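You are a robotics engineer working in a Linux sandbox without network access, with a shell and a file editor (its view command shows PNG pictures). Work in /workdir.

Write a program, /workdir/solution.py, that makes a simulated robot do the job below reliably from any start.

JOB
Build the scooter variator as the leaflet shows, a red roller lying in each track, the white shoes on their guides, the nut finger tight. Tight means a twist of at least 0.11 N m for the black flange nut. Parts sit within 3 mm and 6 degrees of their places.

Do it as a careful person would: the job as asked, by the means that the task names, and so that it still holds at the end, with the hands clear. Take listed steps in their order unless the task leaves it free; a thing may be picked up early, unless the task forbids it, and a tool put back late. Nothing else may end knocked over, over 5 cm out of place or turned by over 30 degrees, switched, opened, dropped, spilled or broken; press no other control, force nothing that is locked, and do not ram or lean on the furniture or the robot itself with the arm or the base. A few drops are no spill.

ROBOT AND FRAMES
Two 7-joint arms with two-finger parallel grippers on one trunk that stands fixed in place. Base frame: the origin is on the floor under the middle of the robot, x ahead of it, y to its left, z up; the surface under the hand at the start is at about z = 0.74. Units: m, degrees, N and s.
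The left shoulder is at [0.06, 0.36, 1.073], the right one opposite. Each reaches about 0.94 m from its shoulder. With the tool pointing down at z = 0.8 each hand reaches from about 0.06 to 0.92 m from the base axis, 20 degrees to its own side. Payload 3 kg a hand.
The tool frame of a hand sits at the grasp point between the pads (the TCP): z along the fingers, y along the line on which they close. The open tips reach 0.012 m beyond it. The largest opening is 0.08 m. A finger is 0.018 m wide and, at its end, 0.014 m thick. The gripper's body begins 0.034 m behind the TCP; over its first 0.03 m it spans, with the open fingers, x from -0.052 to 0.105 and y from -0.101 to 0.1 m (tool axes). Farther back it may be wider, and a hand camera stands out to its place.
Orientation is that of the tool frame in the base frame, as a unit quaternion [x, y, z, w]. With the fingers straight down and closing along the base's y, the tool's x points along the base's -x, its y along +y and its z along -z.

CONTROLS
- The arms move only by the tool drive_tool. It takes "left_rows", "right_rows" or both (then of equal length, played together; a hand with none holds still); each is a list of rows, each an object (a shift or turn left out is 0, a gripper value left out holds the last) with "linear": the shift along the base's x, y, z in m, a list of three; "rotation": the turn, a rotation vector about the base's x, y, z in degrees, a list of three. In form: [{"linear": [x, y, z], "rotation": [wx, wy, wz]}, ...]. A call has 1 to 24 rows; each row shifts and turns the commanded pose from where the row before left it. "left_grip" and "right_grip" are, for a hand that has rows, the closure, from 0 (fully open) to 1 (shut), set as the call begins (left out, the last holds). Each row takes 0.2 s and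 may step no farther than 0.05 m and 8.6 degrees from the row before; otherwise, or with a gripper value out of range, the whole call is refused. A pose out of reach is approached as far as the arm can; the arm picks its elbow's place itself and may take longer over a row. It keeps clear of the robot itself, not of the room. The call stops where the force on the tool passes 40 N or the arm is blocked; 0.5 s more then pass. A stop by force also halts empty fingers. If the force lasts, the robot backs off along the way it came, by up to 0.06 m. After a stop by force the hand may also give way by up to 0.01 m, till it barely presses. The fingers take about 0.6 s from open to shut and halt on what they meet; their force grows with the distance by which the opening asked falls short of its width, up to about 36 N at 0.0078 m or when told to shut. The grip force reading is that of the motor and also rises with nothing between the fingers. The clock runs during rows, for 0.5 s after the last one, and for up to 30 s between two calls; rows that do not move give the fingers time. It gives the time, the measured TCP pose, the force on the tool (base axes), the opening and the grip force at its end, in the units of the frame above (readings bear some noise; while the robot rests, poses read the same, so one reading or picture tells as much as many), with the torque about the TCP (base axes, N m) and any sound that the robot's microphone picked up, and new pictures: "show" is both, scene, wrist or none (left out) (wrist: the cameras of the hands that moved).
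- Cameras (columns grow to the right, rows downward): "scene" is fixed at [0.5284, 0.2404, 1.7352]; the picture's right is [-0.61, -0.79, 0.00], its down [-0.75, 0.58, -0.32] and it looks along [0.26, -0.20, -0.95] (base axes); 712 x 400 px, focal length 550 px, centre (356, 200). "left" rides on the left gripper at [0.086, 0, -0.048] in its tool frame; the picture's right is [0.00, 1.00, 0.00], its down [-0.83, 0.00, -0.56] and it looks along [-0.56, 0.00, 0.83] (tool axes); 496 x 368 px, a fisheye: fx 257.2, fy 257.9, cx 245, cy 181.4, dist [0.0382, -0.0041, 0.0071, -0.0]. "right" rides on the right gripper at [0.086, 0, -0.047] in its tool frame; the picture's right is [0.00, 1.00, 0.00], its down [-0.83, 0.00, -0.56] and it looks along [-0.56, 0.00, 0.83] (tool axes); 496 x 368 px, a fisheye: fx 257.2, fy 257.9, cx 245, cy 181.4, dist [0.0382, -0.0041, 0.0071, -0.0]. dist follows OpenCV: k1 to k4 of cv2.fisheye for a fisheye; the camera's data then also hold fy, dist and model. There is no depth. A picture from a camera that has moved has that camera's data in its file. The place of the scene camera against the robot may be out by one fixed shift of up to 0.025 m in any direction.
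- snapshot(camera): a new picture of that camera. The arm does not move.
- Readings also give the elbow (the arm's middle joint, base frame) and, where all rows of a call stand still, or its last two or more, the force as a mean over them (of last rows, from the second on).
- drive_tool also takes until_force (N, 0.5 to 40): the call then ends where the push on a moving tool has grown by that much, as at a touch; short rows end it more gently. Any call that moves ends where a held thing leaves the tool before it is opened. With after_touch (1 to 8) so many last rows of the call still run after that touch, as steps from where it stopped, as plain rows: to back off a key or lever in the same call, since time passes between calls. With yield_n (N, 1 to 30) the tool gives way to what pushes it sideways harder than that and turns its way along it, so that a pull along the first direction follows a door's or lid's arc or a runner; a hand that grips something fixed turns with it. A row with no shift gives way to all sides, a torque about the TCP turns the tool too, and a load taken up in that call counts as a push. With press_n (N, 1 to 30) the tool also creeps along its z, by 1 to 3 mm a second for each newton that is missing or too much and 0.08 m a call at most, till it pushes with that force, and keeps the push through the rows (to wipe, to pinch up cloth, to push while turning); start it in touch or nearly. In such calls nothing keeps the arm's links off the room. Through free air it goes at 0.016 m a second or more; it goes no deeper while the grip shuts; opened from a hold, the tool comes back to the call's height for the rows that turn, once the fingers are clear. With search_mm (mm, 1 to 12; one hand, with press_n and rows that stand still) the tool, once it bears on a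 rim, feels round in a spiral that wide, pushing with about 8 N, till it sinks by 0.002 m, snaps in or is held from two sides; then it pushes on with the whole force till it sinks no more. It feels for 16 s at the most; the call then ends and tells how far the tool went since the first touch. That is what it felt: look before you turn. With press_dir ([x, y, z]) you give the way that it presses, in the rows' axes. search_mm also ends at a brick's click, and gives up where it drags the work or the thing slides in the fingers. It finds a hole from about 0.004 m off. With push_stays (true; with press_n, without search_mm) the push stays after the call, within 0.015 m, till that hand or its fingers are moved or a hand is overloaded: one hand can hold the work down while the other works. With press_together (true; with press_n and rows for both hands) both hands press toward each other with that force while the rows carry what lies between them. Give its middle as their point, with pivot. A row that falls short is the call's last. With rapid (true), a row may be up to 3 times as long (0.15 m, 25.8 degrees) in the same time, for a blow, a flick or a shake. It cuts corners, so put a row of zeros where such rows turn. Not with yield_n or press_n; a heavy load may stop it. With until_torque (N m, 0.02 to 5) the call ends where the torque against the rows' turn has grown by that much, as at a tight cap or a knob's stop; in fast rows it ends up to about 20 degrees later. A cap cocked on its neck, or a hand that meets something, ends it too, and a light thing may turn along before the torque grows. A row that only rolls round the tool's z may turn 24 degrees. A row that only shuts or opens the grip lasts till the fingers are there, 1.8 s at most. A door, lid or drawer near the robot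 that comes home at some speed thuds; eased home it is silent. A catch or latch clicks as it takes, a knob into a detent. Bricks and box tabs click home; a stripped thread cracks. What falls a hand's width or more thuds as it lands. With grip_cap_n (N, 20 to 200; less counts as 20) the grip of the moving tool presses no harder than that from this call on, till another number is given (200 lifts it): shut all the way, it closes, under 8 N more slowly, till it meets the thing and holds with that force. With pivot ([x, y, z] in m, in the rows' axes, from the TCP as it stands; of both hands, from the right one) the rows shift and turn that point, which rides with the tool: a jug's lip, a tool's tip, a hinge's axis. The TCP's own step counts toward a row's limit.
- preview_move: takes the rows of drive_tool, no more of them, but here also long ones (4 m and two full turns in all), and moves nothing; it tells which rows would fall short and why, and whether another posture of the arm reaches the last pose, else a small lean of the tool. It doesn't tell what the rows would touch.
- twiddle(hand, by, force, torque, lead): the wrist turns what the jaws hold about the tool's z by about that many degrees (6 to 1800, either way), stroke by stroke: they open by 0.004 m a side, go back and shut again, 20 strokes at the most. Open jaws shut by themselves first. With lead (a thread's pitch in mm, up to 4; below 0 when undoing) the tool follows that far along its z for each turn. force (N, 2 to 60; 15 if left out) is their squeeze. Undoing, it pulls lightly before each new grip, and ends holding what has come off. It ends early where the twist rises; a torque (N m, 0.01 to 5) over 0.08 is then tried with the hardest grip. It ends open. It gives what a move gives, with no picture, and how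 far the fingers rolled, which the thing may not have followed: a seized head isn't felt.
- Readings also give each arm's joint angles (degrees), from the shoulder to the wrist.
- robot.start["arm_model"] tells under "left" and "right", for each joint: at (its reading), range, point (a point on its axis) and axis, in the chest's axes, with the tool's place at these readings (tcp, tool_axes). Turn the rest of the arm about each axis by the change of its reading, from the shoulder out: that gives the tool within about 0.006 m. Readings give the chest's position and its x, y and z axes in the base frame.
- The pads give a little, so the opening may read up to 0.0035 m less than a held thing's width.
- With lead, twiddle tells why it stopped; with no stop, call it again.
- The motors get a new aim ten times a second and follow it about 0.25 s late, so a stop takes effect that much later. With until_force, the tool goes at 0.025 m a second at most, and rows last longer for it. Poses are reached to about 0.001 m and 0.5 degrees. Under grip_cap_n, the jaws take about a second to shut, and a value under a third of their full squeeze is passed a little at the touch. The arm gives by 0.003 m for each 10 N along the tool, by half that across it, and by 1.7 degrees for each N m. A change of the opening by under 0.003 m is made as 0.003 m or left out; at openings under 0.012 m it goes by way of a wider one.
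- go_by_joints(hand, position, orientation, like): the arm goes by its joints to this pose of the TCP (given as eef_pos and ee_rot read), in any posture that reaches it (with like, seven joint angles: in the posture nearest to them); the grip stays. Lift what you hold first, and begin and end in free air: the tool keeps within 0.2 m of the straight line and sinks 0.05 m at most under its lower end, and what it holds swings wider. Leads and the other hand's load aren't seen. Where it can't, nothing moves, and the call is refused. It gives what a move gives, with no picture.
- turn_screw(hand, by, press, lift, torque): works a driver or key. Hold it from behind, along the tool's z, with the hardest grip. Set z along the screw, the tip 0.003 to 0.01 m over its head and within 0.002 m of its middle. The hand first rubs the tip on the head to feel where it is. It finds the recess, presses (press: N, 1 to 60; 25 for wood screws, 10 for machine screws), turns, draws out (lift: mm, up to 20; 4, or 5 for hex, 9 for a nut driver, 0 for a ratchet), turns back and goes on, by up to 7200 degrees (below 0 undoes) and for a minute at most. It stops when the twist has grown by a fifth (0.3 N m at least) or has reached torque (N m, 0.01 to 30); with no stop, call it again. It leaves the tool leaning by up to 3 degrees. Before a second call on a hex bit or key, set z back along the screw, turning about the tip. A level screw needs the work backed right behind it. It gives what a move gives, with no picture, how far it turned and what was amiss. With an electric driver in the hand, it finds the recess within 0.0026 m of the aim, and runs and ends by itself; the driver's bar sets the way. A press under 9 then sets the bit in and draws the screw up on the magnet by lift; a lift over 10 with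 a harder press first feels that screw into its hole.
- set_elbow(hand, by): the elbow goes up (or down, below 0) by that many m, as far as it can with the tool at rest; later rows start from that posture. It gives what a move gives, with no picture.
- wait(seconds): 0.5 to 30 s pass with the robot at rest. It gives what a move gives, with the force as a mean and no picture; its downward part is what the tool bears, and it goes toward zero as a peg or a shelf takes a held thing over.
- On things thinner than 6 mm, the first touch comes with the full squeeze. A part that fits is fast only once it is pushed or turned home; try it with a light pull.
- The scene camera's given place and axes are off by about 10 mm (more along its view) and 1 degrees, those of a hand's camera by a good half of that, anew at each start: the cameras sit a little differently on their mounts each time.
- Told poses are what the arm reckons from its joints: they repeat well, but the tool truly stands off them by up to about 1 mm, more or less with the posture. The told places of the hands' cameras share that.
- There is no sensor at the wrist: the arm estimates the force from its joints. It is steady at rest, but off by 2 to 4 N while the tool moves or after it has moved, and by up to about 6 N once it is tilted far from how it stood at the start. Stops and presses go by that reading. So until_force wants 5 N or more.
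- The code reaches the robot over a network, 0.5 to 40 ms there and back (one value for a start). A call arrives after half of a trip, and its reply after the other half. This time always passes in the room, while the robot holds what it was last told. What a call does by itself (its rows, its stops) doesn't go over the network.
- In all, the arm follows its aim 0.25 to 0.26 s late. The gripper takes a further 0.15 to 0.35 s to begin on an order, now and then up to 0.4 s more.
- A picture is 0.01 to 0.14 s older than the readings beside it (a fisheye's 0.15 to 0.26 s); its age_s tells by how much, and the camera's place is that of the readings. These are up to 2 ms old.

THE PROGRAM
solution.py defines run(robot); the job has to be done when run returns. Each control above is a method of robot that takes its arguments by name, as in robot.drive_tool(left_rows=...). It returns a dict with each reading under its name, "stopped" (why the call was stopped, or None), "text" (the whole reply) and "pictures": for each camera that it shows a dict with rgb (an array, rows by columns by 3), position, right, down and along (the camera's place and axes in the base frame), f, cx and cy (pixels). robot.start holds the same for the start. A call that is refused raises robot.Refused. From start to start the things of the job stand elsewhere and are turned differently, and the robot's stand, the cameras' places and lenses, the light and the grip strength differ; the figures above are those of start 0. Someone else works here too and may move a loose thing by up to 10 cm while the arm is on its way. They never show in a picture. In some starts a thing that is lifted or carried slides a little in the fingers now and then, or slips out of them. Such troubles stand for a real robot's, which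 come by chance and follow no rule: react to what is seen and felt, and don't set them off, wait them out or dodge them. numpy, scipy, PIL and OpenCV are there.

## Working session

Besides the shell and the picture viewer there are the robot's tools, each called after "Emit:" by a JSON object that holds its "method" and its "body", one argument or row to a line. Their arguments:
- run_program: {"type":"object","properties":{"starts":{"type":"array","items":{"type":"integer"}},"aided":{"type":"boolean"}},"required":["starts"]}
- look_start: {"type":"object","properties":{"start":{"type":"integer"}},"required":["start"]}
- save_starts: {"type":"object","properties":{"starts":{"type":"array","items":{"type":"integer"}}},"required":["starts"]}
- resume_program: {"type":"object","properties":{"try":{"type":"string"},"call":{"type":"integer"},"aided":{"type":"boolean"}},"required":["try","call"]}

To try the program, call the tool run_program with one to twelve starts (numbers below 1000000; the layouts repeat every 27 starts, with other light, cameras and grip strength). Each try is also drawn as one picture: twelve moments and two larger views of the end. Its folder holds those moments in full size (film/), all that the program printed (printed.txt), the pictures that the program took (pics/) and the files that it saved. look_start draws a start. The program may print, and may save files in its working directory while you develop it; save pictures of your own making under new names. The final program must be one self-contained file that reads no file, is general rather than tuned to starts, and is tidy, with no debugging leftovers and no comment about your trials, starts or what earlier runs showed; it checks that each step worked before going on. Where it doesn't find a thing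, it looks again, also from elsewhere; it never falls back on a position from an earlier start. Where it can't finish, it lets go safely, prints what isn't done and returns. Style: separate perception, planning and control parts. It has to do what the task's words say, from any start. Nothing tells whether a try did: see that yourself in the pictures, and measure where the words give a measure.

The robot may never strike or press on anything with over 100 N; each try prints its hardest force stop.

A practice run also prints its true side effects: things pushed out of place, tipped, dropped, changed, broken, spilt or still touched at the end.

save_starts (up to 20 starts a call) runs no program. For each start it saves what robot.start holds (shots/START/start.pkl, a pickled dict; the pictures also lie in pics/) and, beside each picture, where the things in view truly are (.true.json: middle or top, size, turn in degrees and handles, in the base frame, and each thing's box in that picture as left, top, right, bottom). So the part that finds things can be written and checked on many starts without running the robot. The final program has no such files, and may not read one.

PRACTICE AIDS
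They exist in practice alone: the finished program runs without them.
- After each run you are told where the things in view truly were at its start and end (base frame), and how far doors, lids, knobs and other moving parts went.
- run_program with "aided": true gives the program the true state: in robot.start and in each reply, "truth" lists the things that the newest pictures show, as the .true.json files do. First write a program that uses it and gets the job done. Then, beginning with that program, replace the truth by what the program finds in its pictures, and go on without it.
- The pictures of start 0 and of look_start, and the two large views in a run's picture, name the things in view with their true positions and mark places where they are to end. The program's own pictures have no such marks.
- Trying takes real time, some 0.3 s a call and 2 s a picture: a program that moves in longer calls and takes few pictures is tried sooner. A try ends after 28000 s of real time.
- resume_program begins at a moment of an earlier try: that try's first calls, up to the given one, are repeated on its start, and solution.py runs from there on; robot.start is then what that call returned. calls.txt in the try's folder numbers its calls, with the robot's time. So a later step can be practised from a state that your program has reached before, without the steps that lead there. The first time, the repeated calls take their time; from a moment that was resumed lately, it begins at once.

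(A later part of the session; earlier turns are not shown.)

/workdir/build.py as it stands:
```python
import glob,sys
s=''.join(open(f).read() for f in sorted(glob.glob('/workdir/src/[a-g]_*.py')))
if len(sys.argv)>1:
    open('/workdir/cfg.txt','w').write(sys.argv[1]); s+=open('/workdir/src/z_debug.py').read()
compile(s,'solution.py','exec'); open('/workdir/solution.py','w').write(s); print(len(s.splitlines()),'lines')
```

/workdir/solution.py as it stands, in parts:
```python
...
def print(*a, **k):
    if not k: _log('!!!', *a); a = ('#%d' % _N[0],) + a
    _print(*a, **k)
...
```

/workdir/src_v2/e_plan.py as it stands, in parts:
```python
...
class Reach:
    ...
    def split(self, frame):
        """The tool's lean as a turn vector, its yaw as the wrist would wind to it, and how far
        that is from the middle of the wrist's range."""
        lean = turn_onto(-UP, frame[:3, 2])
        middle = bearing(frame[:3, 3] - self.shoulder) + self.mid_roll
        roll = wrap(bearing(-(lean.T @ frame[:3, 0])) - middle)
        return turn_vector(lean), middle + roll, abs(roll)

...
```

```bash
cd /workdir && python build.py && wc -l solution.py && awk 'length>120' solution.py | wc -l && (python -m pyflakes solution.py 2>&1 | head -20); grep -n -i -E "debug|truth|trial|start [0-9]|pickle|open\(|imwrite|\.save\(" solution.py | head -20
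```

```text
2433 lines
2433 solution.py
0
python3.13: No module named pyflakes
```

```bash
cd /workdir && cat build.py && wc -l src/*.py && diff -rq src src_v19
```

```text
import glob,sys
s=''.join(open(f).read() for f in sorted(glob.glob('/workdir/src/[a-g]_*.py')))
if len(sys.argv)>1:
    open('/workdir/cfg.txt','w').write(sys.argv[1]); s+=open('/workdir/src/z_debug.py').read()
compile(s,'solution.py','exec'); open('/workdir/solution.py','w').write(s); print(len(s.splitlines()),'lines')
   172 src/a_geometry.py
   229 src/b_models.py
   293 src/c_vision.py
   513 src/d_parts.py
   544 src/e_plan.py
   182 src/f_control.py
   500 src/g_task.py
   115 src/z_debug.py
  2548 total
```

```bash
cd /workdir && cat > lint.py <<'EOF'
import ast,re,collections
s=open('solution.py').read(); t=ast.parse(s)
names=collections.Counter()
for n in ast.walk(t):
    if isinstance(n,ast.Name) and isinstance(n.ctx,ast.Load): names[n.id]+=1
    if isinstance(n,ast.Attribute) and isinstance(n.ctx,ast.Load): names[n.attr]+=1
for n in t.body:
    if isinstance(n,(ast.FunctionDef,ast.ClassDef)):
        if not names[n.name]: print('unused',n.name)
        if isinstance(n,ast.ClassDef):
            for m in n.body:
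                if isinstance(m,ast.FunctionDef) and not m.name.startswith('__') and not names[m.name]: print('unused method',n.name,m.name)
                if isinstance(m,ast.Assign):
                    for x in ast.walk(m):
                        if isinstance(x,ast.Name) and isinstance(x.ctx,ast.Store) and not names[x.id]: print('unused attr',n.name,x.id)
    if isinstance(n,ast.Assign):
        for x in ast.walk(n):
            if isinstance(x,ast.Name) and isinstance(x.ctx,ast.Store) and not names[x.id]: print('unused const',x.id)
    if isinstance(n,(ast.Import,ast.ImportFrom)):
        for a in n.names:
            if not names[(a.asname or a.name).split('.')[0]]: print('unused import',a.name)
for f in ast.walk(t):
    if isinstance(f,ast.FunctionDef):
        st={x.id for x in ast.walk(f) if isinstance(x,ast.Name) and isinstance(x.ctx,ast.Store)}|{a.arg for a in f.args.args}
        ld={x.id for x in ast.walk(f) if isinstance(x,ast.Name) and isinstance(x.ctx,ast.Load)}
        for v in st-ld-{'_','self','cls'}: print('unused local',f.name,v)
st={x.attr for x in ast.walk(t) if isinstance(x,ast.Attribute) and isinstance(x.ctx,ast.Store)}
for v in st:
    if not names[v]: print('unused field',v)
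import builtins
defined={x.id for x in ast.walk(t) if isinstance(x,ast.Name) and isinstance(x.ctx,ast.Store)}|{x.arg for x in ast.walk(t) if isinstance(x,ast.arg)}|{x.name for x in ast.walk(t) if isinstance(x,(ast.FunctionDef,ast.ClassDef))}|{(a.asname or a.name).split('.')[0] for n in ast.walk(t) if isinstance(n,(ast.Import,ast.ImportFrom)) for a in n.names}|{x.name for x in ast.walk(t) if isinstance(x,ast.ExceptHandler)}|set(dir(builtins))
for x in ast.walk(t):
    if isinstance(x,ast.Name) and x.id not in defined: print('undefined',x.id,x.lineno)
EOF
python lint.py; sed -n 1,420p solution.py
```

```text
"""Builds the scooter variator: sleeve, six rollers, ramp plate, three guide shoes, flange nut.

The right hand brings far parts within reach of the left hand, which does the assembly.
Lengths are in mm, angles in degrees, forces in N; a pose is a 4 x 4 matrix.
"""
import collections
import contextlib
import copy
import functools
import itertools

import cv2
import numpy as np
from numpy.lib.stride_tricks import sliding_window_view
from scipy.spatial.transform import Rotation

# ======================================================================================
# Geometry
# ======================================================================================

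UP = np.array([0.0, 0.0, 1.0])


def pose(position=(0, 0, 0), rotation=None):
    result = np.eye(4)
    result[:3, 3] = position
    if rotation is not None:
        result[:3, :3] = rotation
    return result


def turn(vector):
    """Rotation matrix of a rotation vector."""
    return cv2.Rodrigues(np.radians(np.asarray(vector, float)))[0]


def turn_vector(rotation):
    return Rotation.from_matrix(rotation[:3, :3]).as_rotvec(degrees=True)


def spin(yaw):
    return turn([0, 0, yaw])


def heading(yaw):
    return spin(yaw)[:, 0]


def bearing(vector):
    vector = np.asarray(vector)
    return np.degrees(np.arctan2(vector[..., 1], vector[..., 0]))


def wrap(angle, period=360):
    return (angle + period / 2) % period - period / 2


def angle_between(a, b):
    return np.degrees(np.arctan2(np.linalg.norm(np.cross(a, b)), np.dot(a, b)))


def turn_onto(a, b):
    """The shortest rotation that takes direction a to direction b."""
    axis = np.cross(a, b)
    return turn(axis / (np.linalg.norm(axis) + 1e-12) * angle_between(a, b))


def invert(frame):
    return pose(-frame[:3, 3] @ frame[:3, :3], frame[:3, :3].T)


def apply(frame, points):
    """Points carried into a frame, or into each of a stack of frames."""
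    origin = frame[:3, 3] if frame.ndim == 2 else frame[..., None, :3, 3]
    return np.asarray(points, float) @ np.swapaxes(frame[..., :3, :3], -1, -2) + origin


def shifted(frame, offset):
    result = frame.copy()
    result[..., :3, 3] += offset
    return result


def nudged(frame, step):
    """The frame shifted by step[:3] and turned about its own origin by step[3:], in outer axes."""
    return pose(frame[:3, 3] + step[:3], turn(step[3:6]) @ frame[:3, :3])


def gap(a, b):
    """Level distance between two points."""
    return float(np.hypot(a[0] - b[0], a[1] - b[1]))


def lattice(xs, ys, zs):
    return np.array(list(itertools.product(xs, ys, zs)), float)


class Shape:
    """A rigid body: points along its edges, and the boxes and tubes that hide what lies behind.
    solids holds (corner points, colour class) for each of these, a wide ring in pieces."""

    def __init__(self, tint="grey", shiny=False):
        self.tint, self.shiny = tint, shiny
        self.points = np.zeros((0, 3))
        self.tangents = np.zeros((0, 3))
        self.boxes, self.tubes, self.outlines, self.solids = [], [], [], []

    def add(self, points, tangents):
        self.points = np.vstack([self.points, points])
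        self.tangents = np.vstack([self.tangents, tangents])

    def line(self, start, end, count, yaw=0):
        start, end = spin(yaw) @ start, spin(yaw) @ end
        along = (np.arange(count)[:, None] + 1) / (count + 1)
        self.add(start + (end - start) * along, np.tile((end - start) / np.linalg.norm(end - start), (count, 1)))

    def loop(self, corners, z, count):
        for a, b in zip(corners, corners[1:] + corners[:1]):
            self.line((*a, z), (*b, z), count)

    def arc(self, radius, z, count, first=0, last=360):
        a = np.radians(first + (last - first) * (np.arange(count) + 0.5) / count)
        self.add(np.c_[radius * np.cos(a), radius * np.sin(a), np.full(count, z)],
                 np.c_[-np.sin(a), np.cos(a), np.zeros(count)])

    def box(self, a, b, yaw=0, tint=None):
        self.boxes.append((np.minimum(a, b), np.maximum(a, b), spin(yaw)))
        self.solids.append((lattice(*zip(a, b)) @ spin(yaw).T, tint or self.tint))

    def tube(self, inner, outer, bottom, top, outline=0):
        self.tubes.append((inner, outer, bottom, top))
        if outline:
            self.outlines.append((outer, np.linspace(bottom, top, outline + 2)[1:-1]))
        ring = np.array([lattice((inner, outer), [0], (bottom, top)) @ spin(yaw).T for yaw in range(0, 361, 15)])
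        pieces = [ring[k:k + 2] for k in range(len(ring) - 1)] if inner > 20 else [ring]
        self.solids += [(piece.reshape(-1, 3), self.tint) for piece in pieces]

    def edges(self, eye, up):
        """Edge points and their tangents, with the outlines of round sides as seen from eye.
        A shiny side that lies level shows best where it mirrors the horizon."""
        points, tangents = [self.points], [self.tangents]
        for (radius, heights), side in itertools.product(self.outlines, (-1, 1)):
            grazing = np.degrees(np.arccos(min(1.0, radius / (gap(eye, (0, 0)) + 1e-9))))
            lines = [(bearing(eye) + side * grazing, heights)]
            if self.shiny and abs(up[2]) < 0.5:
                lines.append((bearing(up) + wrap(bearing(eye) - bearing(up)) / 2 + side * 45,
                              np.linspace(heights[0], heights[-1], 4 * len(heights))))
            for yaw, along in lines:
                points.append(radius * heading(yaw) + along[:, None] * UP)
                tangents.append(np.tile(UP, (len(along), 1)))
        return np.vstack(points), np.vstack(tangents)

    def hides(self, points, eye, skin=0.25):
        rays = eye - points + 1e-7
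        rays /= np.linalg.norm(rays, axis=1, keepdims=True)
        hidden = np.zeros(len(points), bool)
        for low, high, axes in self.boxes:
            origin, ray = points @ axes, rays @ axes + 1e-12
            a, b = (low - origin) / ray, (high - origin) / ray
            hidden |= np.maximum(a, b).min(1) - np.maximum(np.minimum(a, b).max(1), 0) > skin
        level = (rays[:, :2] ** 2).sum(1)
        closest = -(points[:, :2] * rays[:, :2]).sum(1) / level
        for inner, outer, bottom, top in self.tubes:
            a, b = (bottom - points[:, 2]) / rays[:, 2], (top - points[:, 2]) / rays[:, 2]
            enter, leave = np.maximum(np.minimum(a, b), 0), np.maximum(a, b)
            inside = []
            for radius in (outer - 0.02, inner):
                half = np.sqrt(np.maximum(closest ** 2 - ((points[:, :2] ** 2).sum(1) - radius ** 2) / level, 0))
                inside.append(np.maximum(np.minimum(closest + half, leave) - np.maximum(closest - half, enter), 0))
            hidden |= inside[0] - inside[1] > skin
        return hidden


# ======================================================================================
# Models of the fixture, the parts and the fingers
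# ======================================================================================

TRACKS = (30, 90, 150, 210, 270, 330)
GUIDES = (0, 120, 240)
BASE_HALF, BASE_TOP, RACK_TOP = 69.9, 10.0, 8.0
WALL_TOP, RIM_TOP, PLATE_TOP, GUIDE_TOP, SHAFT_TOP = 41.7, 48.9, 57.0, 65.8, 82.0
FINGER_TIP = 12.0


def base_shape():
    shape = Shape()
    corners = [(BASE_HALF * a, BASE_HALF * b) for a, b in ((1, 1), (-1, 1), (-1, -1), (1, -1))]
    shape.loop(corners, BASE_TOP, 16)
    shape.loop(corners, 0.5, 16)
    shape.box((-BASE_HALF, -BASE_HALF, 0), (BASE_HALF, BASE_HALF, BASE_TOP))
    shape.tube(47.55, 51.45, 20, RIM_TOP)
    shape.tube(0, 52, 15, 25)
    shape.arc(51.45, RIM_TOP, 70)
    shape.arc(47.55, RIM_TOP, 70)
    shape.tube(0, 7.5, 20, SHAFT_TOP - 3)
    return shape


def pulley_shape():
    shape = Shape()
    shape.tube(47.55, 51.45, 20, RIM_TOP)
    shape.arc(51.45, RIM_TOP, 70)
    shape.arc(47.55, RIM_TOP, 70)
    shape.tube(12.9, 16.9, 20, 45.1)
    shape.arc(16.9, 45.1, 30)
    shape.arc(12.9, 45.1, 30)
    shape.tube(0, 7.5, 43, 62, outline=4)
    shape.tube(0, 5.9, 62, SHAFT_TOP, outline=6)
    shape.arc(5.7, SHAFT_TOP, 12)
    for yaw, side in itertools.product(TRACKS, (-1, 1)):
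        for y in (8.8, 10.6):
            shape.line((18, side * y, WALL_TOP), (46, side * y, WALL_TOP), 5, yaw)
        shape.box((15, side * 8.8, 20), (46, side * 10.6, WALL_TOP), yaw)
    for yaw in GUIDES:
        shape.box((40, -2, 20), (51, 2, GUIDE_TOP), yaw)
        for y in (-2, 2):
            shape.line((40, y, GUIDE_TOP), (51, y, GUIDE_TOP), 4, yaw)
            for x in (40, 51):
                shape.line((x, y, RIM_TOP), (x, y, GUIDE_TOP), 5, yaw)
    return shape


def fixture_shape(base_yaw):
    """Pulley and base as one, in the pulley's frame."""
    shape = pulley_shape()
    for yaw, z in itertools.product(base_yaw + np.arange(0, 360, 90), (0.5, BASE_TOP)):
        shape.line((BASE_HALF, -BASE_HALF, z), (BASE_HALF, BASE_HALF, z), 16, yaw)
    shape.box((-BASE_HALF, -BASE_HALF, 0), (BASE_HALF, BASE_HALF, BASE_TOP), base_yaw, "blue")
    for yaw in base_yaw + np.arange(0, 360, 90):
        shape.box((50, 50, 0), (66, 66, BASE_TOP + 7), yaw)
    shape.tube(0, 52, 15, 25)
    return shape


def rack_shape():
    """A wooden strip, bolted down at both ends, with ridges between which the rollers lie."""
    shape = Shape("wood")
    shape.box((-88, -14, 0), (88, 14, RACK_TOP))
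    for yaw in (0, 180):
        shape.line((-88, 14, RACK_TOP), (88, 14, RACK_TOP), 30, yaw)
        shape.line((88, -14, RACK_TOP), (88, 14, RACK_TOP), 12, yaw)
        shape.box((74, -6, 0), (86, 6, RACK_TOP + 5), yaw, "grey")
        for x in (9.5, 40.5, 59.5):
            shape.box((x - 1.5, -14, 0), (x + 1.5, 14, RACK_TOP + 3.5), yaw)
            for edge in (x - 1.5, x + 1.5):
                shape.line((edge, -14, RACK_TOP + 3.5), (edge, 14, RACK_TOP + 3.5), 4, yaw)
    return shape


def sleeve_shape():
    shape = Shape(shiny=True)
    shape.tube(7.9, 11.9, -20.6, 20.6, outline=6)
    for z in (-20.6, 20.6):
        shape.arc(11.9, z, 28)
        shape.arc(7.9, z, 24)
    return shape


def roller_shape():
    shape = Shape("red")
    shape.tube(0, 8.95, -6.85, 6.85, outline=7)
    for z in (-6.85, 6.85):
        shape.arc(8.95, z, 24)
        shape.arc(5.5, z, 8)
    return shape


def plate_shape():
    shape = Shape("gold")
    for yaw in GUIDES:
        for z in (0, 3):
            shape.arc(46, z, 22, yaw + 9, yaw + 111)
            shape.line((34.1, -6.3, z), (34.1, 6.3, z), 5, yaw)
            for y in (-6.3, 6.3):
                shape.line((34.1, y, z), (45.5, y, z), 5, yaw)
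        for y in (-1, 1):
            shape.box((30, 6.3 * y, 0), (44, 14 * y, 3), yaw)
        for k in range(7):
            shape.box((20, -6.3, 0), (45.5, 6.3, 3), yaw + 18 + 14 * k)
    shape.tube(7.8, 34.1, 0, 3)
    shape.tube(7.8, 11.9, 3, 15, outline=4)
    shape.arc(11.9, 15, 20)
    shape.arc(7.8, 15, 20)
    shape.arc(11.9, 3, 20)
    return shape


def ramps_shape():
    """The faint edges of the ramps pressed into the plate, and the hub that may hide them."""
    shape = Shape("gold")
    for yaw, y in itertools.product(TRACKS, (-6.5, 6.5)):
        shape.line((21, y, 3), (42, y, 5.7), 8, yaw)
    shape.tube(0, 11.9, 3, 15)
    return shape


def shoe_shape():
    shape = Shape()
    slot = [(8, -2.4), (-0.6, -2.4), (-0.6, 2.4), (8, 2.4)]
    for back, half, z, count in ((-8, 9, 17.8, 5), (-5.5, 5.7, 0, 3)):
        shape.loop([(8, half), (back, half), (back, -half), (8, -half)] + slot, z, count)
    for y in (-1, 1):
        shape.box((-8, 2.4 * y, 6.7), (8, 9 * y, 17.8))
        shape.box((-5.5, 2.4 * y, 0), (8, 5.7 * y, 6.7))
        shape.line((8, 2.4 * y, 0), (8, 2.4 * y, 17.8), 6)
        shape.line((-8, 9 * y, 6.7), (8, 9 * y, 6.7), 5)
        shape.line((8, 5.7 * y, 6.7), (8, 9 * y, 6.7), 2)
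        for x in (-8, 8):
            shape.line((x, 9 * y, 6.7), (x, 9 * y, 17.8), 4)
        for x in (-5.5, 8):
            shape.line((x, 5.7 * y, 0), (x, 5.7 * y, 6.7), 2)
    shape.line((-8, -9, 6.7), (-8, 9, 6.7), 5)
    shape.box((-8, -9, 6.7), (-0.6, 9, 17.8))
    shape.box((-5.5, -5.7, 0), (-0.6, 5.7, 6.7))
    return shape


def nut_shape():
    """The corners of the hexagon lie on the x axis, so that two flats face along y."""
    shape = Shape()
    corners = [tuple(9.76 * heading(yaw)[:2]) for yaw in range(0, 360, 60)]
    shape.loop(corners, 12.9, 5)
    shape.loop(corners, 1.8, 3)
    for corner in corners:
        shape.line((*corner, 1.8), (*corner, 12.9), 3)
    for yaw in (0, 60, 120):
        shape.box((-4.88, -8.45, 1), (4.88, 8.45, 12.9), yaw)
    shape.tube(0, 11.9, 0, 1.8)
    shape.arc(6.2, 12.9, 20)
    shape.arc(11.9, 1.8, 20)
    shape.arc(11.9, 0, 24)
    shape.arc(6.2, 0, 16)
    return shape


def pad_shape(opening):
    """The edges of both finger pads that the hand's own camera sees, in the tool frame."""
    shape = Shape()
    front, back, half = 10.2, -5.35, 8.5
    for side in (-1, 1):
        def corner(x, y, z):
            return x, side * (opening / 2 + y), z
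        shape.line(corner(half, 1, front), corner(half, 9.4, front), 7)
        shape.line(corner(half, 9.4, front), corner(half, 9.5, back), 10)
        shape.line(corner(half, 8, back), corner(-half, 8, back), 6)
        shape.line(corner(-half, 1, back), corner(-half, 9, back), 6)
        shape.line(corner(half, 14.35, front), corner(half, 14.45, back), 6)
    return shape


def finger_shape(opening):
    """Boxes that enclose both fingers and the palm, in the tool frame."""
    shape = Shape("hand")
    for side in (-1, 1):
        shape.box((-21, 0, -50), (21, side * 105, -34))
        for x, inner, outer, back, front in ((9.5, -0.4, 16, -6, 12.8), (10.5, 7, 24, -16, -5), (12, 12, 31, -45, -14)):
            shape.box((-x, side * (opening / 2 + inner), back), (x, side * (opening / 2 + outer), front))
    return shape


class Kind:
    """A kind of part, of which the variator takes count pieces.

    middle is the height of its middle in its own frame, radius its largest level radius,
    period its symmetry about its own z (0: round, and alike at both ends).
    rests lists how it can lie on a level top, the usual way first: (turn vector, height of its
    origin, symmetry of the heading); basin is the lean from which it safely drops onto one of them.
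    pinches lists how it can be held, the way for fitting first: (closing directions, width, height
    of the point between the pads)."""

    def __init__(self, name, count, shape, middle, radius, period, basin, rests, pinches):
        self.name, self.count, self.shape, self.tint = name, count, shape, shape.tint
        self.middle, self.radius, self.period, self.basin = middle * UP, radius, period, basin
        self.rests = [(pose((0, 0, height), turn(vector)), symmetry) for vector, height, symmetry in rests]
        self.pinches = pinches

    def equal(self, yaw, flipped=False):
        """The nearest turn, in the part's own frame, that leaves it looking the same."""
        step = self.period or 1
        return pose(rotation=spin(step * round(yaw / step)) @ turn((180 * (flipped and not self.period), 0, 0)))

    def quarter_turns(self, rest):
        """How often a part that lies this way has to be turned over to lie the usual way."""
        return round(angle_between(self.rests[rest][0][2, :3], self.rests[0][0][2, :3]) / 90)


BASE, PULLEY, RACK, RAMPS = base_shape(), pulley_shape(), rack_shape(), ramps_shape()
RADIAL, AXIAL = [heading(yaw) for yaw in range(0, 360, 10)], [UP, -UP]
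SLEEVE = Kind("sleeve", 1, sleeve_shape(), 0, 12, 0, 8,
              [((0, 0, 0), 21, 0), ((0, 90, 0), 12, 180)], [(RADIAL, 24, 0), (AXIAL, 42, 0)])
ROLLER = Kind("roller", 6, roller_shape(), 0, 11.5, 0, 18,
              [((90, 0, 0), 9, 180), ((0, 0, 0), 7, 0)], [(AXIAL, 14, 0), (RADIAL, 18, 0)])
PLATE = Kind("ramp plate", 1, plate_shape(), 3, 46, 120, 12, [((0, 0, 0), 0, 120)], [(RADIAL, 24, 12.5)])
SHOE = Kind("shoe", 3, shoe_shape(), 10, 12, 360, 8,
            [((0, 0, 0), 0, 360), ((180, 0, 0), 17.8, 360), ((0, 90, 0), 8, 360), ((0, -90, 0), 8, 360),
             ((90, 0, 0), 9, 360), ((-90, 0, 0), 9, 360)],
            [(RADIAL[9::18], 18, 11), (RADIAL[::18], 16, 11), (AXIAL, 18, 8.9)])
NUT = Kind("nut", 1, nut_shape(), 6, 12, 60, 36,
           [((0, 0, 0), 0, 60), ((180, 0, 0), 12.9, 60), ((107.3, 0, 0), 11.9, 360)],
           [(RADIAL[3::6], 17, 11), (RADIAL, 24, 1), (AXIAL, 13, 6.5)])
KINDS = (SLEEVE, ROLLER, PLATE, SHOE, NUT)

# ======================================================================================
# Perception: cameras and the fitting of shapes to pictures
# ======================================================================================

FIXED = 0.01


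class Picture:
    """One picture with its lens. 'told' is the camera pose that the robot reports."""

    def __init__(self, data):
        self.rgb = np.ascontiguousarray(data["rgb"])
        self.image = cv2.GaussianBlur(self.rgb.astype(np.float32), (0, 0), 0.6)
        self.focal = np.array([data["f"], data.get("fy", data["f"])], float)
        self.centre = np.array([data["cx"], data["cy"]], float)
        self.dist = np.array(data["dist"], float) if data.get("model") == "fisheye" else None
        axes = np.array([data["right"], data["down"], data["along"]], float).T
        self.told = pose(np.array(data["position"]) * 1000, Rotation.from_matrix(axes).as_matrix())
```

Emit:
{"method": "run_program", "body": {
  "starts": [196,197,198,199,200,201,202,203,204,205,206,207],
  "aided": false
}}

```text
start 196: the program ran to its end; ended at 905 s after 391 calls; force stops 0; side effects: none; picture: runs/085_start196/film.png
truly, at the start (base frame, m): pulley sleeve middle [0.606, 0.015, 0.761], turned -70.0 degrees; ramp plate middle [0.836, -0.17, 0.747], turned -71.0 degrees; red roller weight middle [0.757, 0.38, 0.757], turned -90.0 degrees; red roller weight middle [0.75, 0.33, 0.757], turned -90.0 degrees; red roller weight middle [0.755, 0.28, 0.757], turned -90.0 degrees; red roller weight middle [0.855, 0.38, 0.757], turned -90.0 degrees; red roller weight middle [0.855, 0.33, 0.757], turned -90.0 degrees; red roller weight middle [0.855, 0.28, 0.757], turned -90.0 degrees; white guide shoe middle [0.679, -0.2, 0.749], turned -19.0 degrees; white guide shoe middle [0.68, -0.135, 0.749], turned 13.0 degrees; white guide shoe middle [0.863, -0.302, 0.749], turned 31.0 degrees; black flange nut middle [0.8, -0.29, 0.746], turned -96.0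 degrees
truly, at the end (base frame, m): ramp plate middle [0.785, 0.06, 0.801], turned 29.0 degrees; white guide shoe middle [0.765, 0.026, 0.799], turned -120.0 degrees; white guide shoe middle [0.825, 0.06, 0.799], turned 0.0 degrees; white guide shoe middle [0.766, 0.095, 0.799], turned 120.0 degrees; black flange nut middle [0.785, 0.06, 0.815], turned 59.0 degrees; black damper rubber middle [0.685, -0.492, 0.754], turned -90.0 degrees; black damper rubber middle [0.685, -0.577, 0.754], turned -90.0 degrees; black damper rubber middle [0.81, -0.492, 0.754], turned -90.0 degrees; black damper rubber middle [0.81, -0.577, 0.754], turned -90.0 degrees
The variator is built and its nut is tight.

start 197: the program ran to its end; ended at 920 s after 393 calls; force stops 0; side effects: none; picture: runs/085_start197/film.png
truly, at the start (base frame, m): pulley sleeve middle [0.762, -0.104, 0.761], turned -114.0 degrees; ramp plate middle [0.854, -0.09, 0.747], turned -72.0 degrees; red roller weight middle [0.755, 0.38, 0.757], turned -90.0 degrees; red roller weight middle [0.757, 0.33, 0.757], turned -90.0 degrees; red roller weight middle [0.755, 0.28, 0.757], turned -90.0 degrees; red roller weight middle [0.855, 0.38, 0.757], turned -90.0 degrees; red roller weight middle [0.855, 0.33, 0.757], turned -90.0 degrees; red roller weight middle [0.855, 0.28, 0.757], turned -90.0 degrees; white guide shoe middle [0.755, -0.145, 0.749], turned 3.0 degrees; white guide shoe middle [0.677, -0.125, 0.749], turned -27.0 degrees; white guide shoe middle [0.684, -0.183, 0.749], turned 22.0 degrees; black flange nut middle [0.873, -0.266, 0.746], turned -65.0 degrees; black damper rubber middle [0.685, -0.492, 0.754], turned -90.0 degrees
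truly, at the end (base frame, m): ramp plate middle [0.785, 0.06, 0.801], turned 29.0 degrees; red roller weight middle [0.762, 0.047, 0.778], turned 30.0 degrees; white guide shoe middle [0.765, 0.026, 0.799], turned -120.0 degrees; white guide shoe middle [0.825, 0.06, 0.799], turned -1.0 degrees; white guide shoe middle [0.766, 0.095, 0.799], turned 120.0 degrees; black flange nut middle [0.785, 0.06, 0.815], turned 119.0 degrees; black damper rubber middle [0.685, -0.492, 0.754], turned -90.0 degrees; black damper rubber middle [0.685, -0.577, 0.754], turned -90.0 degrees; black damper rubber middle [0.81, -0.492, 0.754], turned -90.0 degrees; black damper rubber middle [0.81, -0.577, 0.754], turned -90.0 degrees
The variator is built and its nut is tight.

start 198: the program ran to its end; ended at 939 s after 400 calls; force stops 0; side effects: none; picture: runs/085_start198/film.png
truly, at the start (base frame, m): pulley sleeve middle [0.662, -0.08, 0.761], turned -66.0 degrees; ramp plate middle [0.838, -0.074, 0.747], turned -93.0 degrees; red roller weight middle [0.755, 0.38, 0.757], turned -90.0 degrees; red roller weight middle [0.749, 0.306, 0.757], turned -90.0 degrees; red roller weight middle [0.755, 0.28, 0.757], turned -90.0 degrees; red roller weight middle [0.853, 0.358, 0.757], turned -90.0 degrees; red roller weight middle [0.855, 0.33, 0.757], turned -90.0 degrees; red roller weight middle [0.855, 0.28, 0.757], turned -90.0 degrees; white guide shoe middle [0.891, -0.186, 0.749], turned -5.0 degrees; white guide shoe middle [0.649, -0.201, 0.749], turned 13.0 degrees; white guide shoe middle [0.77, -0.168, 0.749], turned -23.0 degrees; black flange nut middle [0.812, -0.278, 0.746], turned -117.0 degrees
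truly, at the end (base frame, m): ramp plate middle [0.785, 0.06, 0.801], turned 29.0 degrees; red roller weight middle [0.762, 0.047, 0.778], turned 30.0 degrees; white guide shoe middle [0.766, 0.095, 0.799], turned 120.0 degrees; white guide shoe middle [0.825, 0.06, 0.799], turned -1.0 degrees; white guide shoe middle [0.765, 0.026, 0.799], turned -120.0 degrees; black flange nut middle [0.785, 0.06, 0.815], turned 60.0 degrees; black damper rubber middle [0.685, -0.492, 0.754], turned -90.0 degrees; black damper rubber middle [0.685, -0.577, 0.754], turned -90.0 degrees; black damper rubber middle [0.81, -0.492, 0.754], turned -90.0 degrees; black damper rubber middle [0.81, -0.577, 0.754], turned -90.0 degrees
The variator is built and its nut is tight.

start 199: the program ran to its end; ended at 898 s after 381 calls; force stops 0; side effects: none; picture: runs/085_start199/film.png
truly, at the start (base frame, m): pulley sleeve middle [0.673, 0.036, 0.761], turned -57.0 degrees; ramp plate middle [0.898, -0.089, 0.747], turned -125.0 degrees; red roller weight middle [0.755, 0.38, 0.757], turned -90.0 degrees; red roller weight middle [0.765, 0.354, 0.757], turned -88.0 degrees; red roller weight middle [0.755, 0.28, 0.757], turned -90.0 degrees; red roller weight middle [0.858, 0.38, 0.757], turned -90.0 degrees; red roller weight middle [0.855, 0.33, 0.757], turned -90.0 degrees; red roller weight middle [0.855, 0.28, 0.757], turned -90.0 degrees; white guide shoe middle [0.657, -0.073, 0.749], turned -7.0 degrees; white guide shoe middle [0.662, -0.209, 0.749], turned 31.0 degrees; white guide shoe middle [0.673, -0.15, 0.749], turned -29.0 degrees; black flange nut middle [0.716, -0.18, 0.746], turned -107.0 degrees; black damper rubber middle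 [0.685, -0.492, 0.754], turned -90.0 degrees
truly, at the end (base frame, m): ramp plate middle [0.785, 0.06, 0.801], turned 28.0 degrees; red roller weight middle [0.762, 0.047, 0.778], turned 30.0 degrees; white guide shoe middle [0.825, 0.06, 0.799], turned 0.0 degrees; white guide shoe middle [0.765, 0.026, 0.799], turned -120.0 degrees; white guide shoe middle [0.766, 0.095, 0.799], turned 120.0 degrees; black flange nut middle [0.785, 0.06, 0.815], turned 55.0 degrees; black damper rubber middle [0.685, -0.492, 0.754], turned -90.0 degrees; black damper rubber middle [0.685, -0.577, 0.754], turned -90.0 degrees; black damper rubber middle [0.81, -0.492, 0.754], turned -90.0 degrees; black damper rubber middle [0.81, -0.577, 0.754], turned -90.0 degrees
The variator is built and its nut is tight.

start 200: the program ran to its end; ended at 907 s after 404 calls; force stops 0; side effects: none; picture: runs/085_start200/film.png
truly, at the start (base frame, m): pulley sleeve middle [0.656, -0.046, 0.761], turned -60.0 degrees; ramp plate middle [0.831, -0.108, 0.747], turned -80.0 degrees; red roller weight middle [0.755, 0.38, 0.757], turned -90.0 degrees; red roller weight middle [0.747, 0.33, 0.757], turned -91.0 degrees; red roller weight middle [0.755, 0.28, 0.757], turned -90.0 degrees; red roller weight middle [0.855, 0.38, 0.757], turned -90.0 degrees; red roller weight middle [0.855, 0.33, 0.757], turned -90.0 degrees; red roller weight middle [0.855, 0.28, 0.757], turned -90.0 degrees; white guide shoe middle [0.746, -0.162, 0.749], turned 25.0 degrees; white guide shoe middle [0.823, -0.194, 0.749], turned 22.0 degrees; white guide shoe middle [0.689, -0.29, 0.749], turned 5.0 degrees; black flange nut middle [0.898, -0.203, 0.746], turned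 -91.0 degrees
truly, at the end (base frame, m): ramp plate middle [0.785, 0.06, 0.801], turned 29.0 degrees; white guide shoe middle [0.825, 0.06, 0.799], turned 0.0 degrees; white guide shoe middle [0.765, 0.026, 0.799], turned -121.0 degrees; white guide shoe middle [0.766, 0.094, 0.799], turned 119.0 degrees; black flange nut middle [0.785, 0.06, 0.815], turned 58.0 degrees; black damper rubber middle [0.685, -0.492, 0.754], turned -90.0 degrees; black damper rubber middle [0.685, -0.577, 0.754], turned -90.0 degrees; black damper rubber middle [0.81, -0.492, 0.754], turned -90.0 degrees; black damper rubber middle [0.81, -0.577, 0.754], turned -90.0 degrees
The variator is built and its nut is tight.

start 201: the program ran to its end; ended at 906 s after 394 calls; force stops 0; side effects: none; picture: runs/085_start201/film.png
truly, at the start (base frame, m): pulley sleeve middle [0.703, -0.114, 0.761], turned -114.0 degrees; ramp plate middle [0.893, -0.172, 0.747], turned -75.0 degrees; red roller weight middle [0.755, 0.38, 0.757], turned -90.0 degrees; red roller weight middle [0.757, 0.33, 0.757], turned -90.0 degrees; red roller weight middle [0.755, 0.28, 0.757], turned -90.0 degrees; red roller weight middle [0.855, 0.38, 0.757], turned -90.0 degrees; red roller weight middle [0.855, 0.33, 0.757], turned -90.0 degrees; red roller weight middle [0.855, 0.28, 0.757], turned -90.0 degrees; white guide shoe middle [0.768, -0.071, 0.749], turned 7.0 degrees; white guide shoe middle [0.705, -0.174, 0.749], turned 18.0 degrees; white guide shoe middle [0.845, -0.288, 0.749], turned -13.0 degrees; black flange nut middle [0.806, -0.177, 0.746], turned -85.0 degrees; black damper rubber middle [0.685, -0.492, 0.754], turned -90.0 degrees; black damper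 rubber middle [0.81, -0.492, 0.754], turned -90.0 degrees
truly, at the end (base frame, m): ramp plate middle [0.785, 0.06, 0.801], turned 29.0 degrees; red roller weight middle [0.762, 0.047, 0.778], turned 30.0 degrees; white guide shoe middle [0.825, 0.06, 0.799], turned 0.0 degrees; white guide shoe middle [0.765, 0.026, 0.799], turned -120.0 degrees; white guide shoe middle [0.766, 0.095, 0.799], turned 120.0 degrees; black flange nut middle [0.785, 0.06, 0.815], turned -120.0 degrees; black damper rubber middle [0.685, -0.492, 0.754], turned -90.0 degrees; black damper rubber middle [0.685, -0.577, 0.754], turned -90.0 degrees; black damper rubber middle [0.81, -0.492, 0.754], turned -90.0 degrees; black damper rubber middle [0.81, -0.577, 0.754], turned -90.0 degrees
The variator is built and its nut is tight.

start 202: the program ran to its end; ended at 1027 s after 395 calls; force stops 0; side effects: none; picture: runs/085_start202/film.png
truly, at the start (base frame, m): pulley sleeve middle [0.705, -0.043, 0.761], turned -81.0 degrees; ramp plate middle [0.849, -0.114, 0.747], turned -81.0 degrees; red roller weight middle [0.754, 0.38, 0.757], turned -90.0 degrees; red roller weight middle [0.755, 0.299, 0.757], turned -91.0 degrees; red roller weight middle [0.755, 0.28, 0.757], turned -90.0 degrees; red roller weight middle [0.853, 0.38, 0.757], turned -90.0 degrees; red roller weight middle [0.85, 0.33, 0.757], turned -90.0 degrees; red roller weight middle [0.855, 0.28, 0.757], turned -90.0 degrees; white guide shoe middle [0.668, -0.151, 0.749], turned -3.0 degrees; white guide shoe middle [0.745, -0.141, 0.749], turned 18.0 degrees; white guide shoe middle [0.717, -0.224, 0.749], turned -3.0 degrees; black flange nut middle [0.898, -0.253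, 0.746], turned -97.0 degrees
truly, at the end (base frame, m): ramp plate middle [0.785, 0.06, 0.801], turned 29.0 degrees; red roller weight middle [0.762, 0.048, 0.778], turned 30.0 degrees; white guide shoe middle [0.825, 0.06, 0.799], turned 0.0 degrees; white guide shoe middle [0.765, 0.026, 0.799], turned -121.0 degrees; white guide shoe middle [0.766, 0.095, 0.799], turned 120.0 degrees; black flange nut middle [0.785, 0.06, 0.815], turned 61.0 degrees; black damper rubber middle [0.685, -0.492, 0.754], turned -90.0 degrees; black damper rubber middle [0.685, -0.577, 0.754], turned -90.0 degrees; black damper rubber middle [0.81, -0.492, 0.754], turned -90.0 degrees; black damper rubber middle [0.81, -0.577, 0.754], turned -90.0 degrees
The variator is built and its nut is tight.

start 203: the program ran to its end; ended at 1129 s after 479 calls; force stops 0; side effects: none; picture: runs/085_start203/film.png
truly, at the start (base frame, m): pulley sleeve middle [0.686, -0.044, 0.761], turned -108.0 degrees; ramp plate middle [0.843, -0.092, 0.747], turned -88.0 degrees; red roller weight middle [0.755, 0.38, 0.757], turned -90.0 degrees; red roller weight middle [0.755, 0.33, 0.757], turned -90.0 degrees; red roller weight middle [0.755, 0.28, 0.757], turned -90.0 degrees; red roller weight middle [0.853, 0.38, 0.757], turned -90.0 degrees; red roller weight middle [0.859, 0.33, 0.757], turned -90.0 degrees; red roller weight middle [0.855, 0.28, 0.757], turned -90.0 degrees; white guide shoe middle [0.76, -0.133, 0.749], turned -10.0 degrees; white guide shoe middle [0.678, -0.254, 0.749], turned 13.0 degrees; white guide shoe middle [0.883, -0.204, 0.749], turned -26.0 degrees; black flange nut middle [0.834, -0.24, 0.746], turned -107.0 degrees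; black damper rubber middle [0.685, -0.492, 0.754], turned -90.0 degrees
truly, at the end (base frame, m): ramp plate middle [0.785, 0.06, 0.801], turned 29.0 degrees; red roller weight middle [0.762, 0.047, 0.778], turned 30.0 degrees; white guide shoe middle [0.825, 0.06, 0.799], turned 0.0 degrees; white guide shoe middle [0.765, 0.095, 0.799], turned 120.0 degrees; white guide shoe middle [0.765, 0.026, 0.799], turned -120.0 degrees; black flange nut middle [0.785, 0.06, 0.815], turned 65.0 degrees; black damper rubber middle [0.685, -0.492, 0.754], turned -90.0 degrees; black damper rubber middle [0.685, -0.577, 0.754], turned -90.0 degrees; black damper rubber middle [0.81, -0.492, 0.754], turned -90.0 degrees; black damper rubber middle [0.81, -0.577, 0.754], turned -90.0 degrees
Setback: the shoe slipped out of the fingers.
Setback: the nut sits badly in the fingers.
The variator is built and its nut is tight.

start 204: the program ran to its end; ended at 945 s after 417 calls; force stops 0; side effects: none; picture: runs/085_start204/film.png
truly, at the start (base frame, m): pulley sleeve middle [0.774, -0.063, 0.761], turned -79.0 degrees; ramp plate middle [0.875, -0.093, 0.747], turned -102.0 degrees; red roller weight middle [0.752, 0.38, 0.757], turned -90.0 degrees; red roller weight middle [0.755, 0.33, 0.757], turned -90.0 degrees; red roller weight middle [0.755, 0.28, 0.757], turned -90.0 degrees; red roller weight middle [0.855, 0.38, 0.757], turned -90.0 degrees; red roller weight middle [0.855, 0.33, 0.757], turned -90.0 degrees; red roller weight middle [0.855, 0.28, 0.757], turned -90.0 degrees; white guide shoe middle [0.8, -0.212, 0.749], turned 20.0 degrees; white guide shoe middle [0.8, -0.267, 0.749], turned 31.0 degrees; white guide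 shoe middle [0.638, -0.224, 0.749], turned -9.0 degrees; black flange nut middle [0.913, -0.197, 0.746], turned -110.0 degrees; black damper rubber middle [0.685, -0.492, 0.754], turned -90.0 degrees
truly, at the end (base frame, m): ramp plate middle [0.785, 0.059, 0.801], turned 29.0 degrees; white guide shoe middle [0.764, 0.025, 0.799], turned -121.0 degrees; white guide shoe middle [0.766, 0.094, 0.799], turned 119.0 degrees; white guide shoe middle [0.825, 0.06, 0.799], turned 0.0 degrees; black flange nut middle [0.785, 0.06, 0.815], turned 2.0 degrees; black damper rubber middle [0.685, -0.492, 0.754], turned -90.0 degrees; black damper rubber middle [0.685, -0.577, 0.754], turned -90.0 degrees; black damper rubber middle [0.81, -0.492, 0.754], turned -90.0 degrees; black damper rubber middle [0.81, -0.577, 0.754], turned -90.0 degrees
Setback: the shoe slipped out of the fingers.
The variator is built and its nut is tight.

start 205: the program ran to its end; ended at 973 s after 386 calls; force stops 0; side effects: none; picture: runs/085_start205/film.png
truly, at the start (base frame, m): pulley sleeve middle [0.669, -0.007, 0.761], turned -51.0 degrees; ramp plate middle [0.843, -0.124, 0.747], turned -77.0 degrees; red roller weight middle [0.761, 0.398, 0.758], turned 93.0 degrees; red roller weight middle [0.755, 0.352, 0.757], turned -94.0 degrees; red roller weight middle [0.758, 0.306, 0.757], turned -82.0 degrees; red roller weight middle [0.855, 0.38, 0.757], turned -90.0 degrees; red roller weight middle [0.855, 0.33, 0.757], turned -90.0 degrees; red roller weight middle [0.855, 0.28, 0.757], turned -90.0 degrees; white guide shoe middle [0.691, -0.093, 0.749], turned -34.0 degrees; white guide shoe middle [0.814, -0.225, 0.749], turned 21.0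 degrees; white guide shoe middle [0.686, -0.191, 0.749], turned 33.0 degrees; black flange nut middle [0.883, -0.27, 0.746], turned -51.0 degrees
truly, at the end (base frame, m): ramp plate middle [0.785, 0.06, 0.801], turned 28.0 degrees; red roller weight middle [0.762, 0.047, 0.778], turned 30.0 degrees; white guide shoe middle [0.825, 0.06, 0.799], turned 0.0 degrees; white guide shoe middle [0.765, 0.026, 0.799], turned -120.0 degrees; white guide shoe middle [0.766, 0.095, 0.799], turned 120.0 degrees; black flange nut middle [0.785, 0.06, 0.815], turned 121.0 degrees; black damper rubber middle [0.685, -0.492, 0.754], turned -90.0 degrees; black damper rubber middle [0.685, -0.577, 0.754], turned -90.0 degrees; black damper rubber middle [0.81, -0.492, 0.754], turned -90.0 degrees; black damper rubber middle [0.81, -0.577, 0.754], turned -90.0 degrees
The variator is built and its nut is tight.

start 206: the program ran to its end; ended at 958 s after 418 calls; force stops 0; side effects: none; picture: runs/085_start206/film.png
truly, at the start (base frame, m): pulley sleeve middle [0.628, -0.009, 0.761], turned -83.0 degrees; ramp plate middle [0.869, -0.077, 0.747], turned -78.0 degrees; red roller weight middle [0.747, 0.351, 0.757], turned -89.0 degrees; red roller weight middle [0.757, 0.33, 0.757], turned -90.0 degrees; red roller weight middle [0.755, 0.28, 0.757], turned -90.0 degrees; red roller weight middle [0.855, 0.38, 0.757], turned -90.0 degrees; red roller weight middle [0.855, 0.33, 0.757], turned -90.0 degrees; red roller weight middle [0.85, 0.28, 0.757], turned -90.0 degrees; white guide shoe middle [0.663, -0.061, 0.749], turned -31.0 degrees; white guide shoe middle [0.748, -0.197, 0.749], turned -2.0 degrees; white guide shoe middle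 [0.627, -0.186, 0.749], turned 19.0 degrees; black flange nut middle [0.842, -0.193, 0.746], turned -102.0 degrees
truly, at the end (base frame, m): ramp plate middle [0.785, 0.06, 0.801], turned 29.0 degrees; white guide shoe middle [0.825, 0.06, 0.799], turned 0.0 degrees; white guide shoe middle [0.765, 0.026, 0.799], turned -120.0 degrees; white guide shoe middle [0.766, 0.095, 0.799], turned 120.0 degrees; black flange nut middle [0.785, 0.06, 0.815], turned -2.0 degrees; black damper rubber middle [0.685, -0.492, 0.754], turned -90.0 degrees; black damper rubber middle [0.685, -0.577, 0.754], turned -90.0 degrees; black damper rubber middle [0.81, -0.492, 0.754], turned -90.0 degrees; black damper rubber middle [0.81, -0.577, 0.754], turned -90.0 degrees
Setback: the roller slipped out of the fingers.
The variator is built and its nut is tight.

start 207: the program ran to its end; ended at 962 s after 393 calls; force stops 0; side effects: none; picture: runs/085_start207/film.png
truly, at the start (base frame, m): pulley sleeve middle [0.808, -0.065, 0.761], turned -64.0 degrees; ramp plate middle [0.867, -0.174, 0.747], turned -82.0 degrees; red roller weight middle [0.755, 0.38, 0.757], turned -90.0 degrees; red roller weight middle [0.755, 0.33, 0.757], turned -90.0 degrees; red roller weight middle [0.762, 0.303, 0.757], turned -90.0 degrees; red roller weight middle [0.859, 0.38, 0.757], turned -90.0 degrees; red roller weight middle [0.855, 0.33, 0.757], turned -90.0 degrees; red roller weight middle [0.855, 0.28, 0.757], turned -90.0 degrees; white guide shoe middle [0.67, -0.075, 0.749], turned 13.0 degrees; white guide shoe middle [0.677, -0.146, 0.749], turned -20.0 degrees; white guide shoe middle [0.77, -0.198, 0.749], turned 7.0 degrees; black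 flange nut middle [0.836, -0.295, 0.746], turned -104.0 degrees
truly, at the end (base frame, m): ramp plate middle [0.785, 0.06, 0.801], turned 29.0 degrees; red roller weight middle [0.762, 0.047, 0.778], turned 30.0 degrees; white guide shoe middle [0.825, 0.06, 0.799], turned 0.0 degrees; white guide shoe middle [0.766, 0.095, 0.799], turned 120.0 degrees; white guide shoe middle [0.765, 0.026, 0.799], turned -120.0 degrees; black flange nut middle [0.785, 0.06, 0.815], turned 61.0 degrees; black damper rubber middle [0.685, -0.492, 0.754], turned -90.0 degrees; black damper rubber middle [0.685, -0.577, 0.754], turned -90.0 degrees; black damper rubber middle [0.81, -0.492, 0.754], turned -90.0 degrees; black damper rubber middle [0.81, -0.577, 0.754], turned -90.0 degrees
The variator is built and its nut is tight.
```

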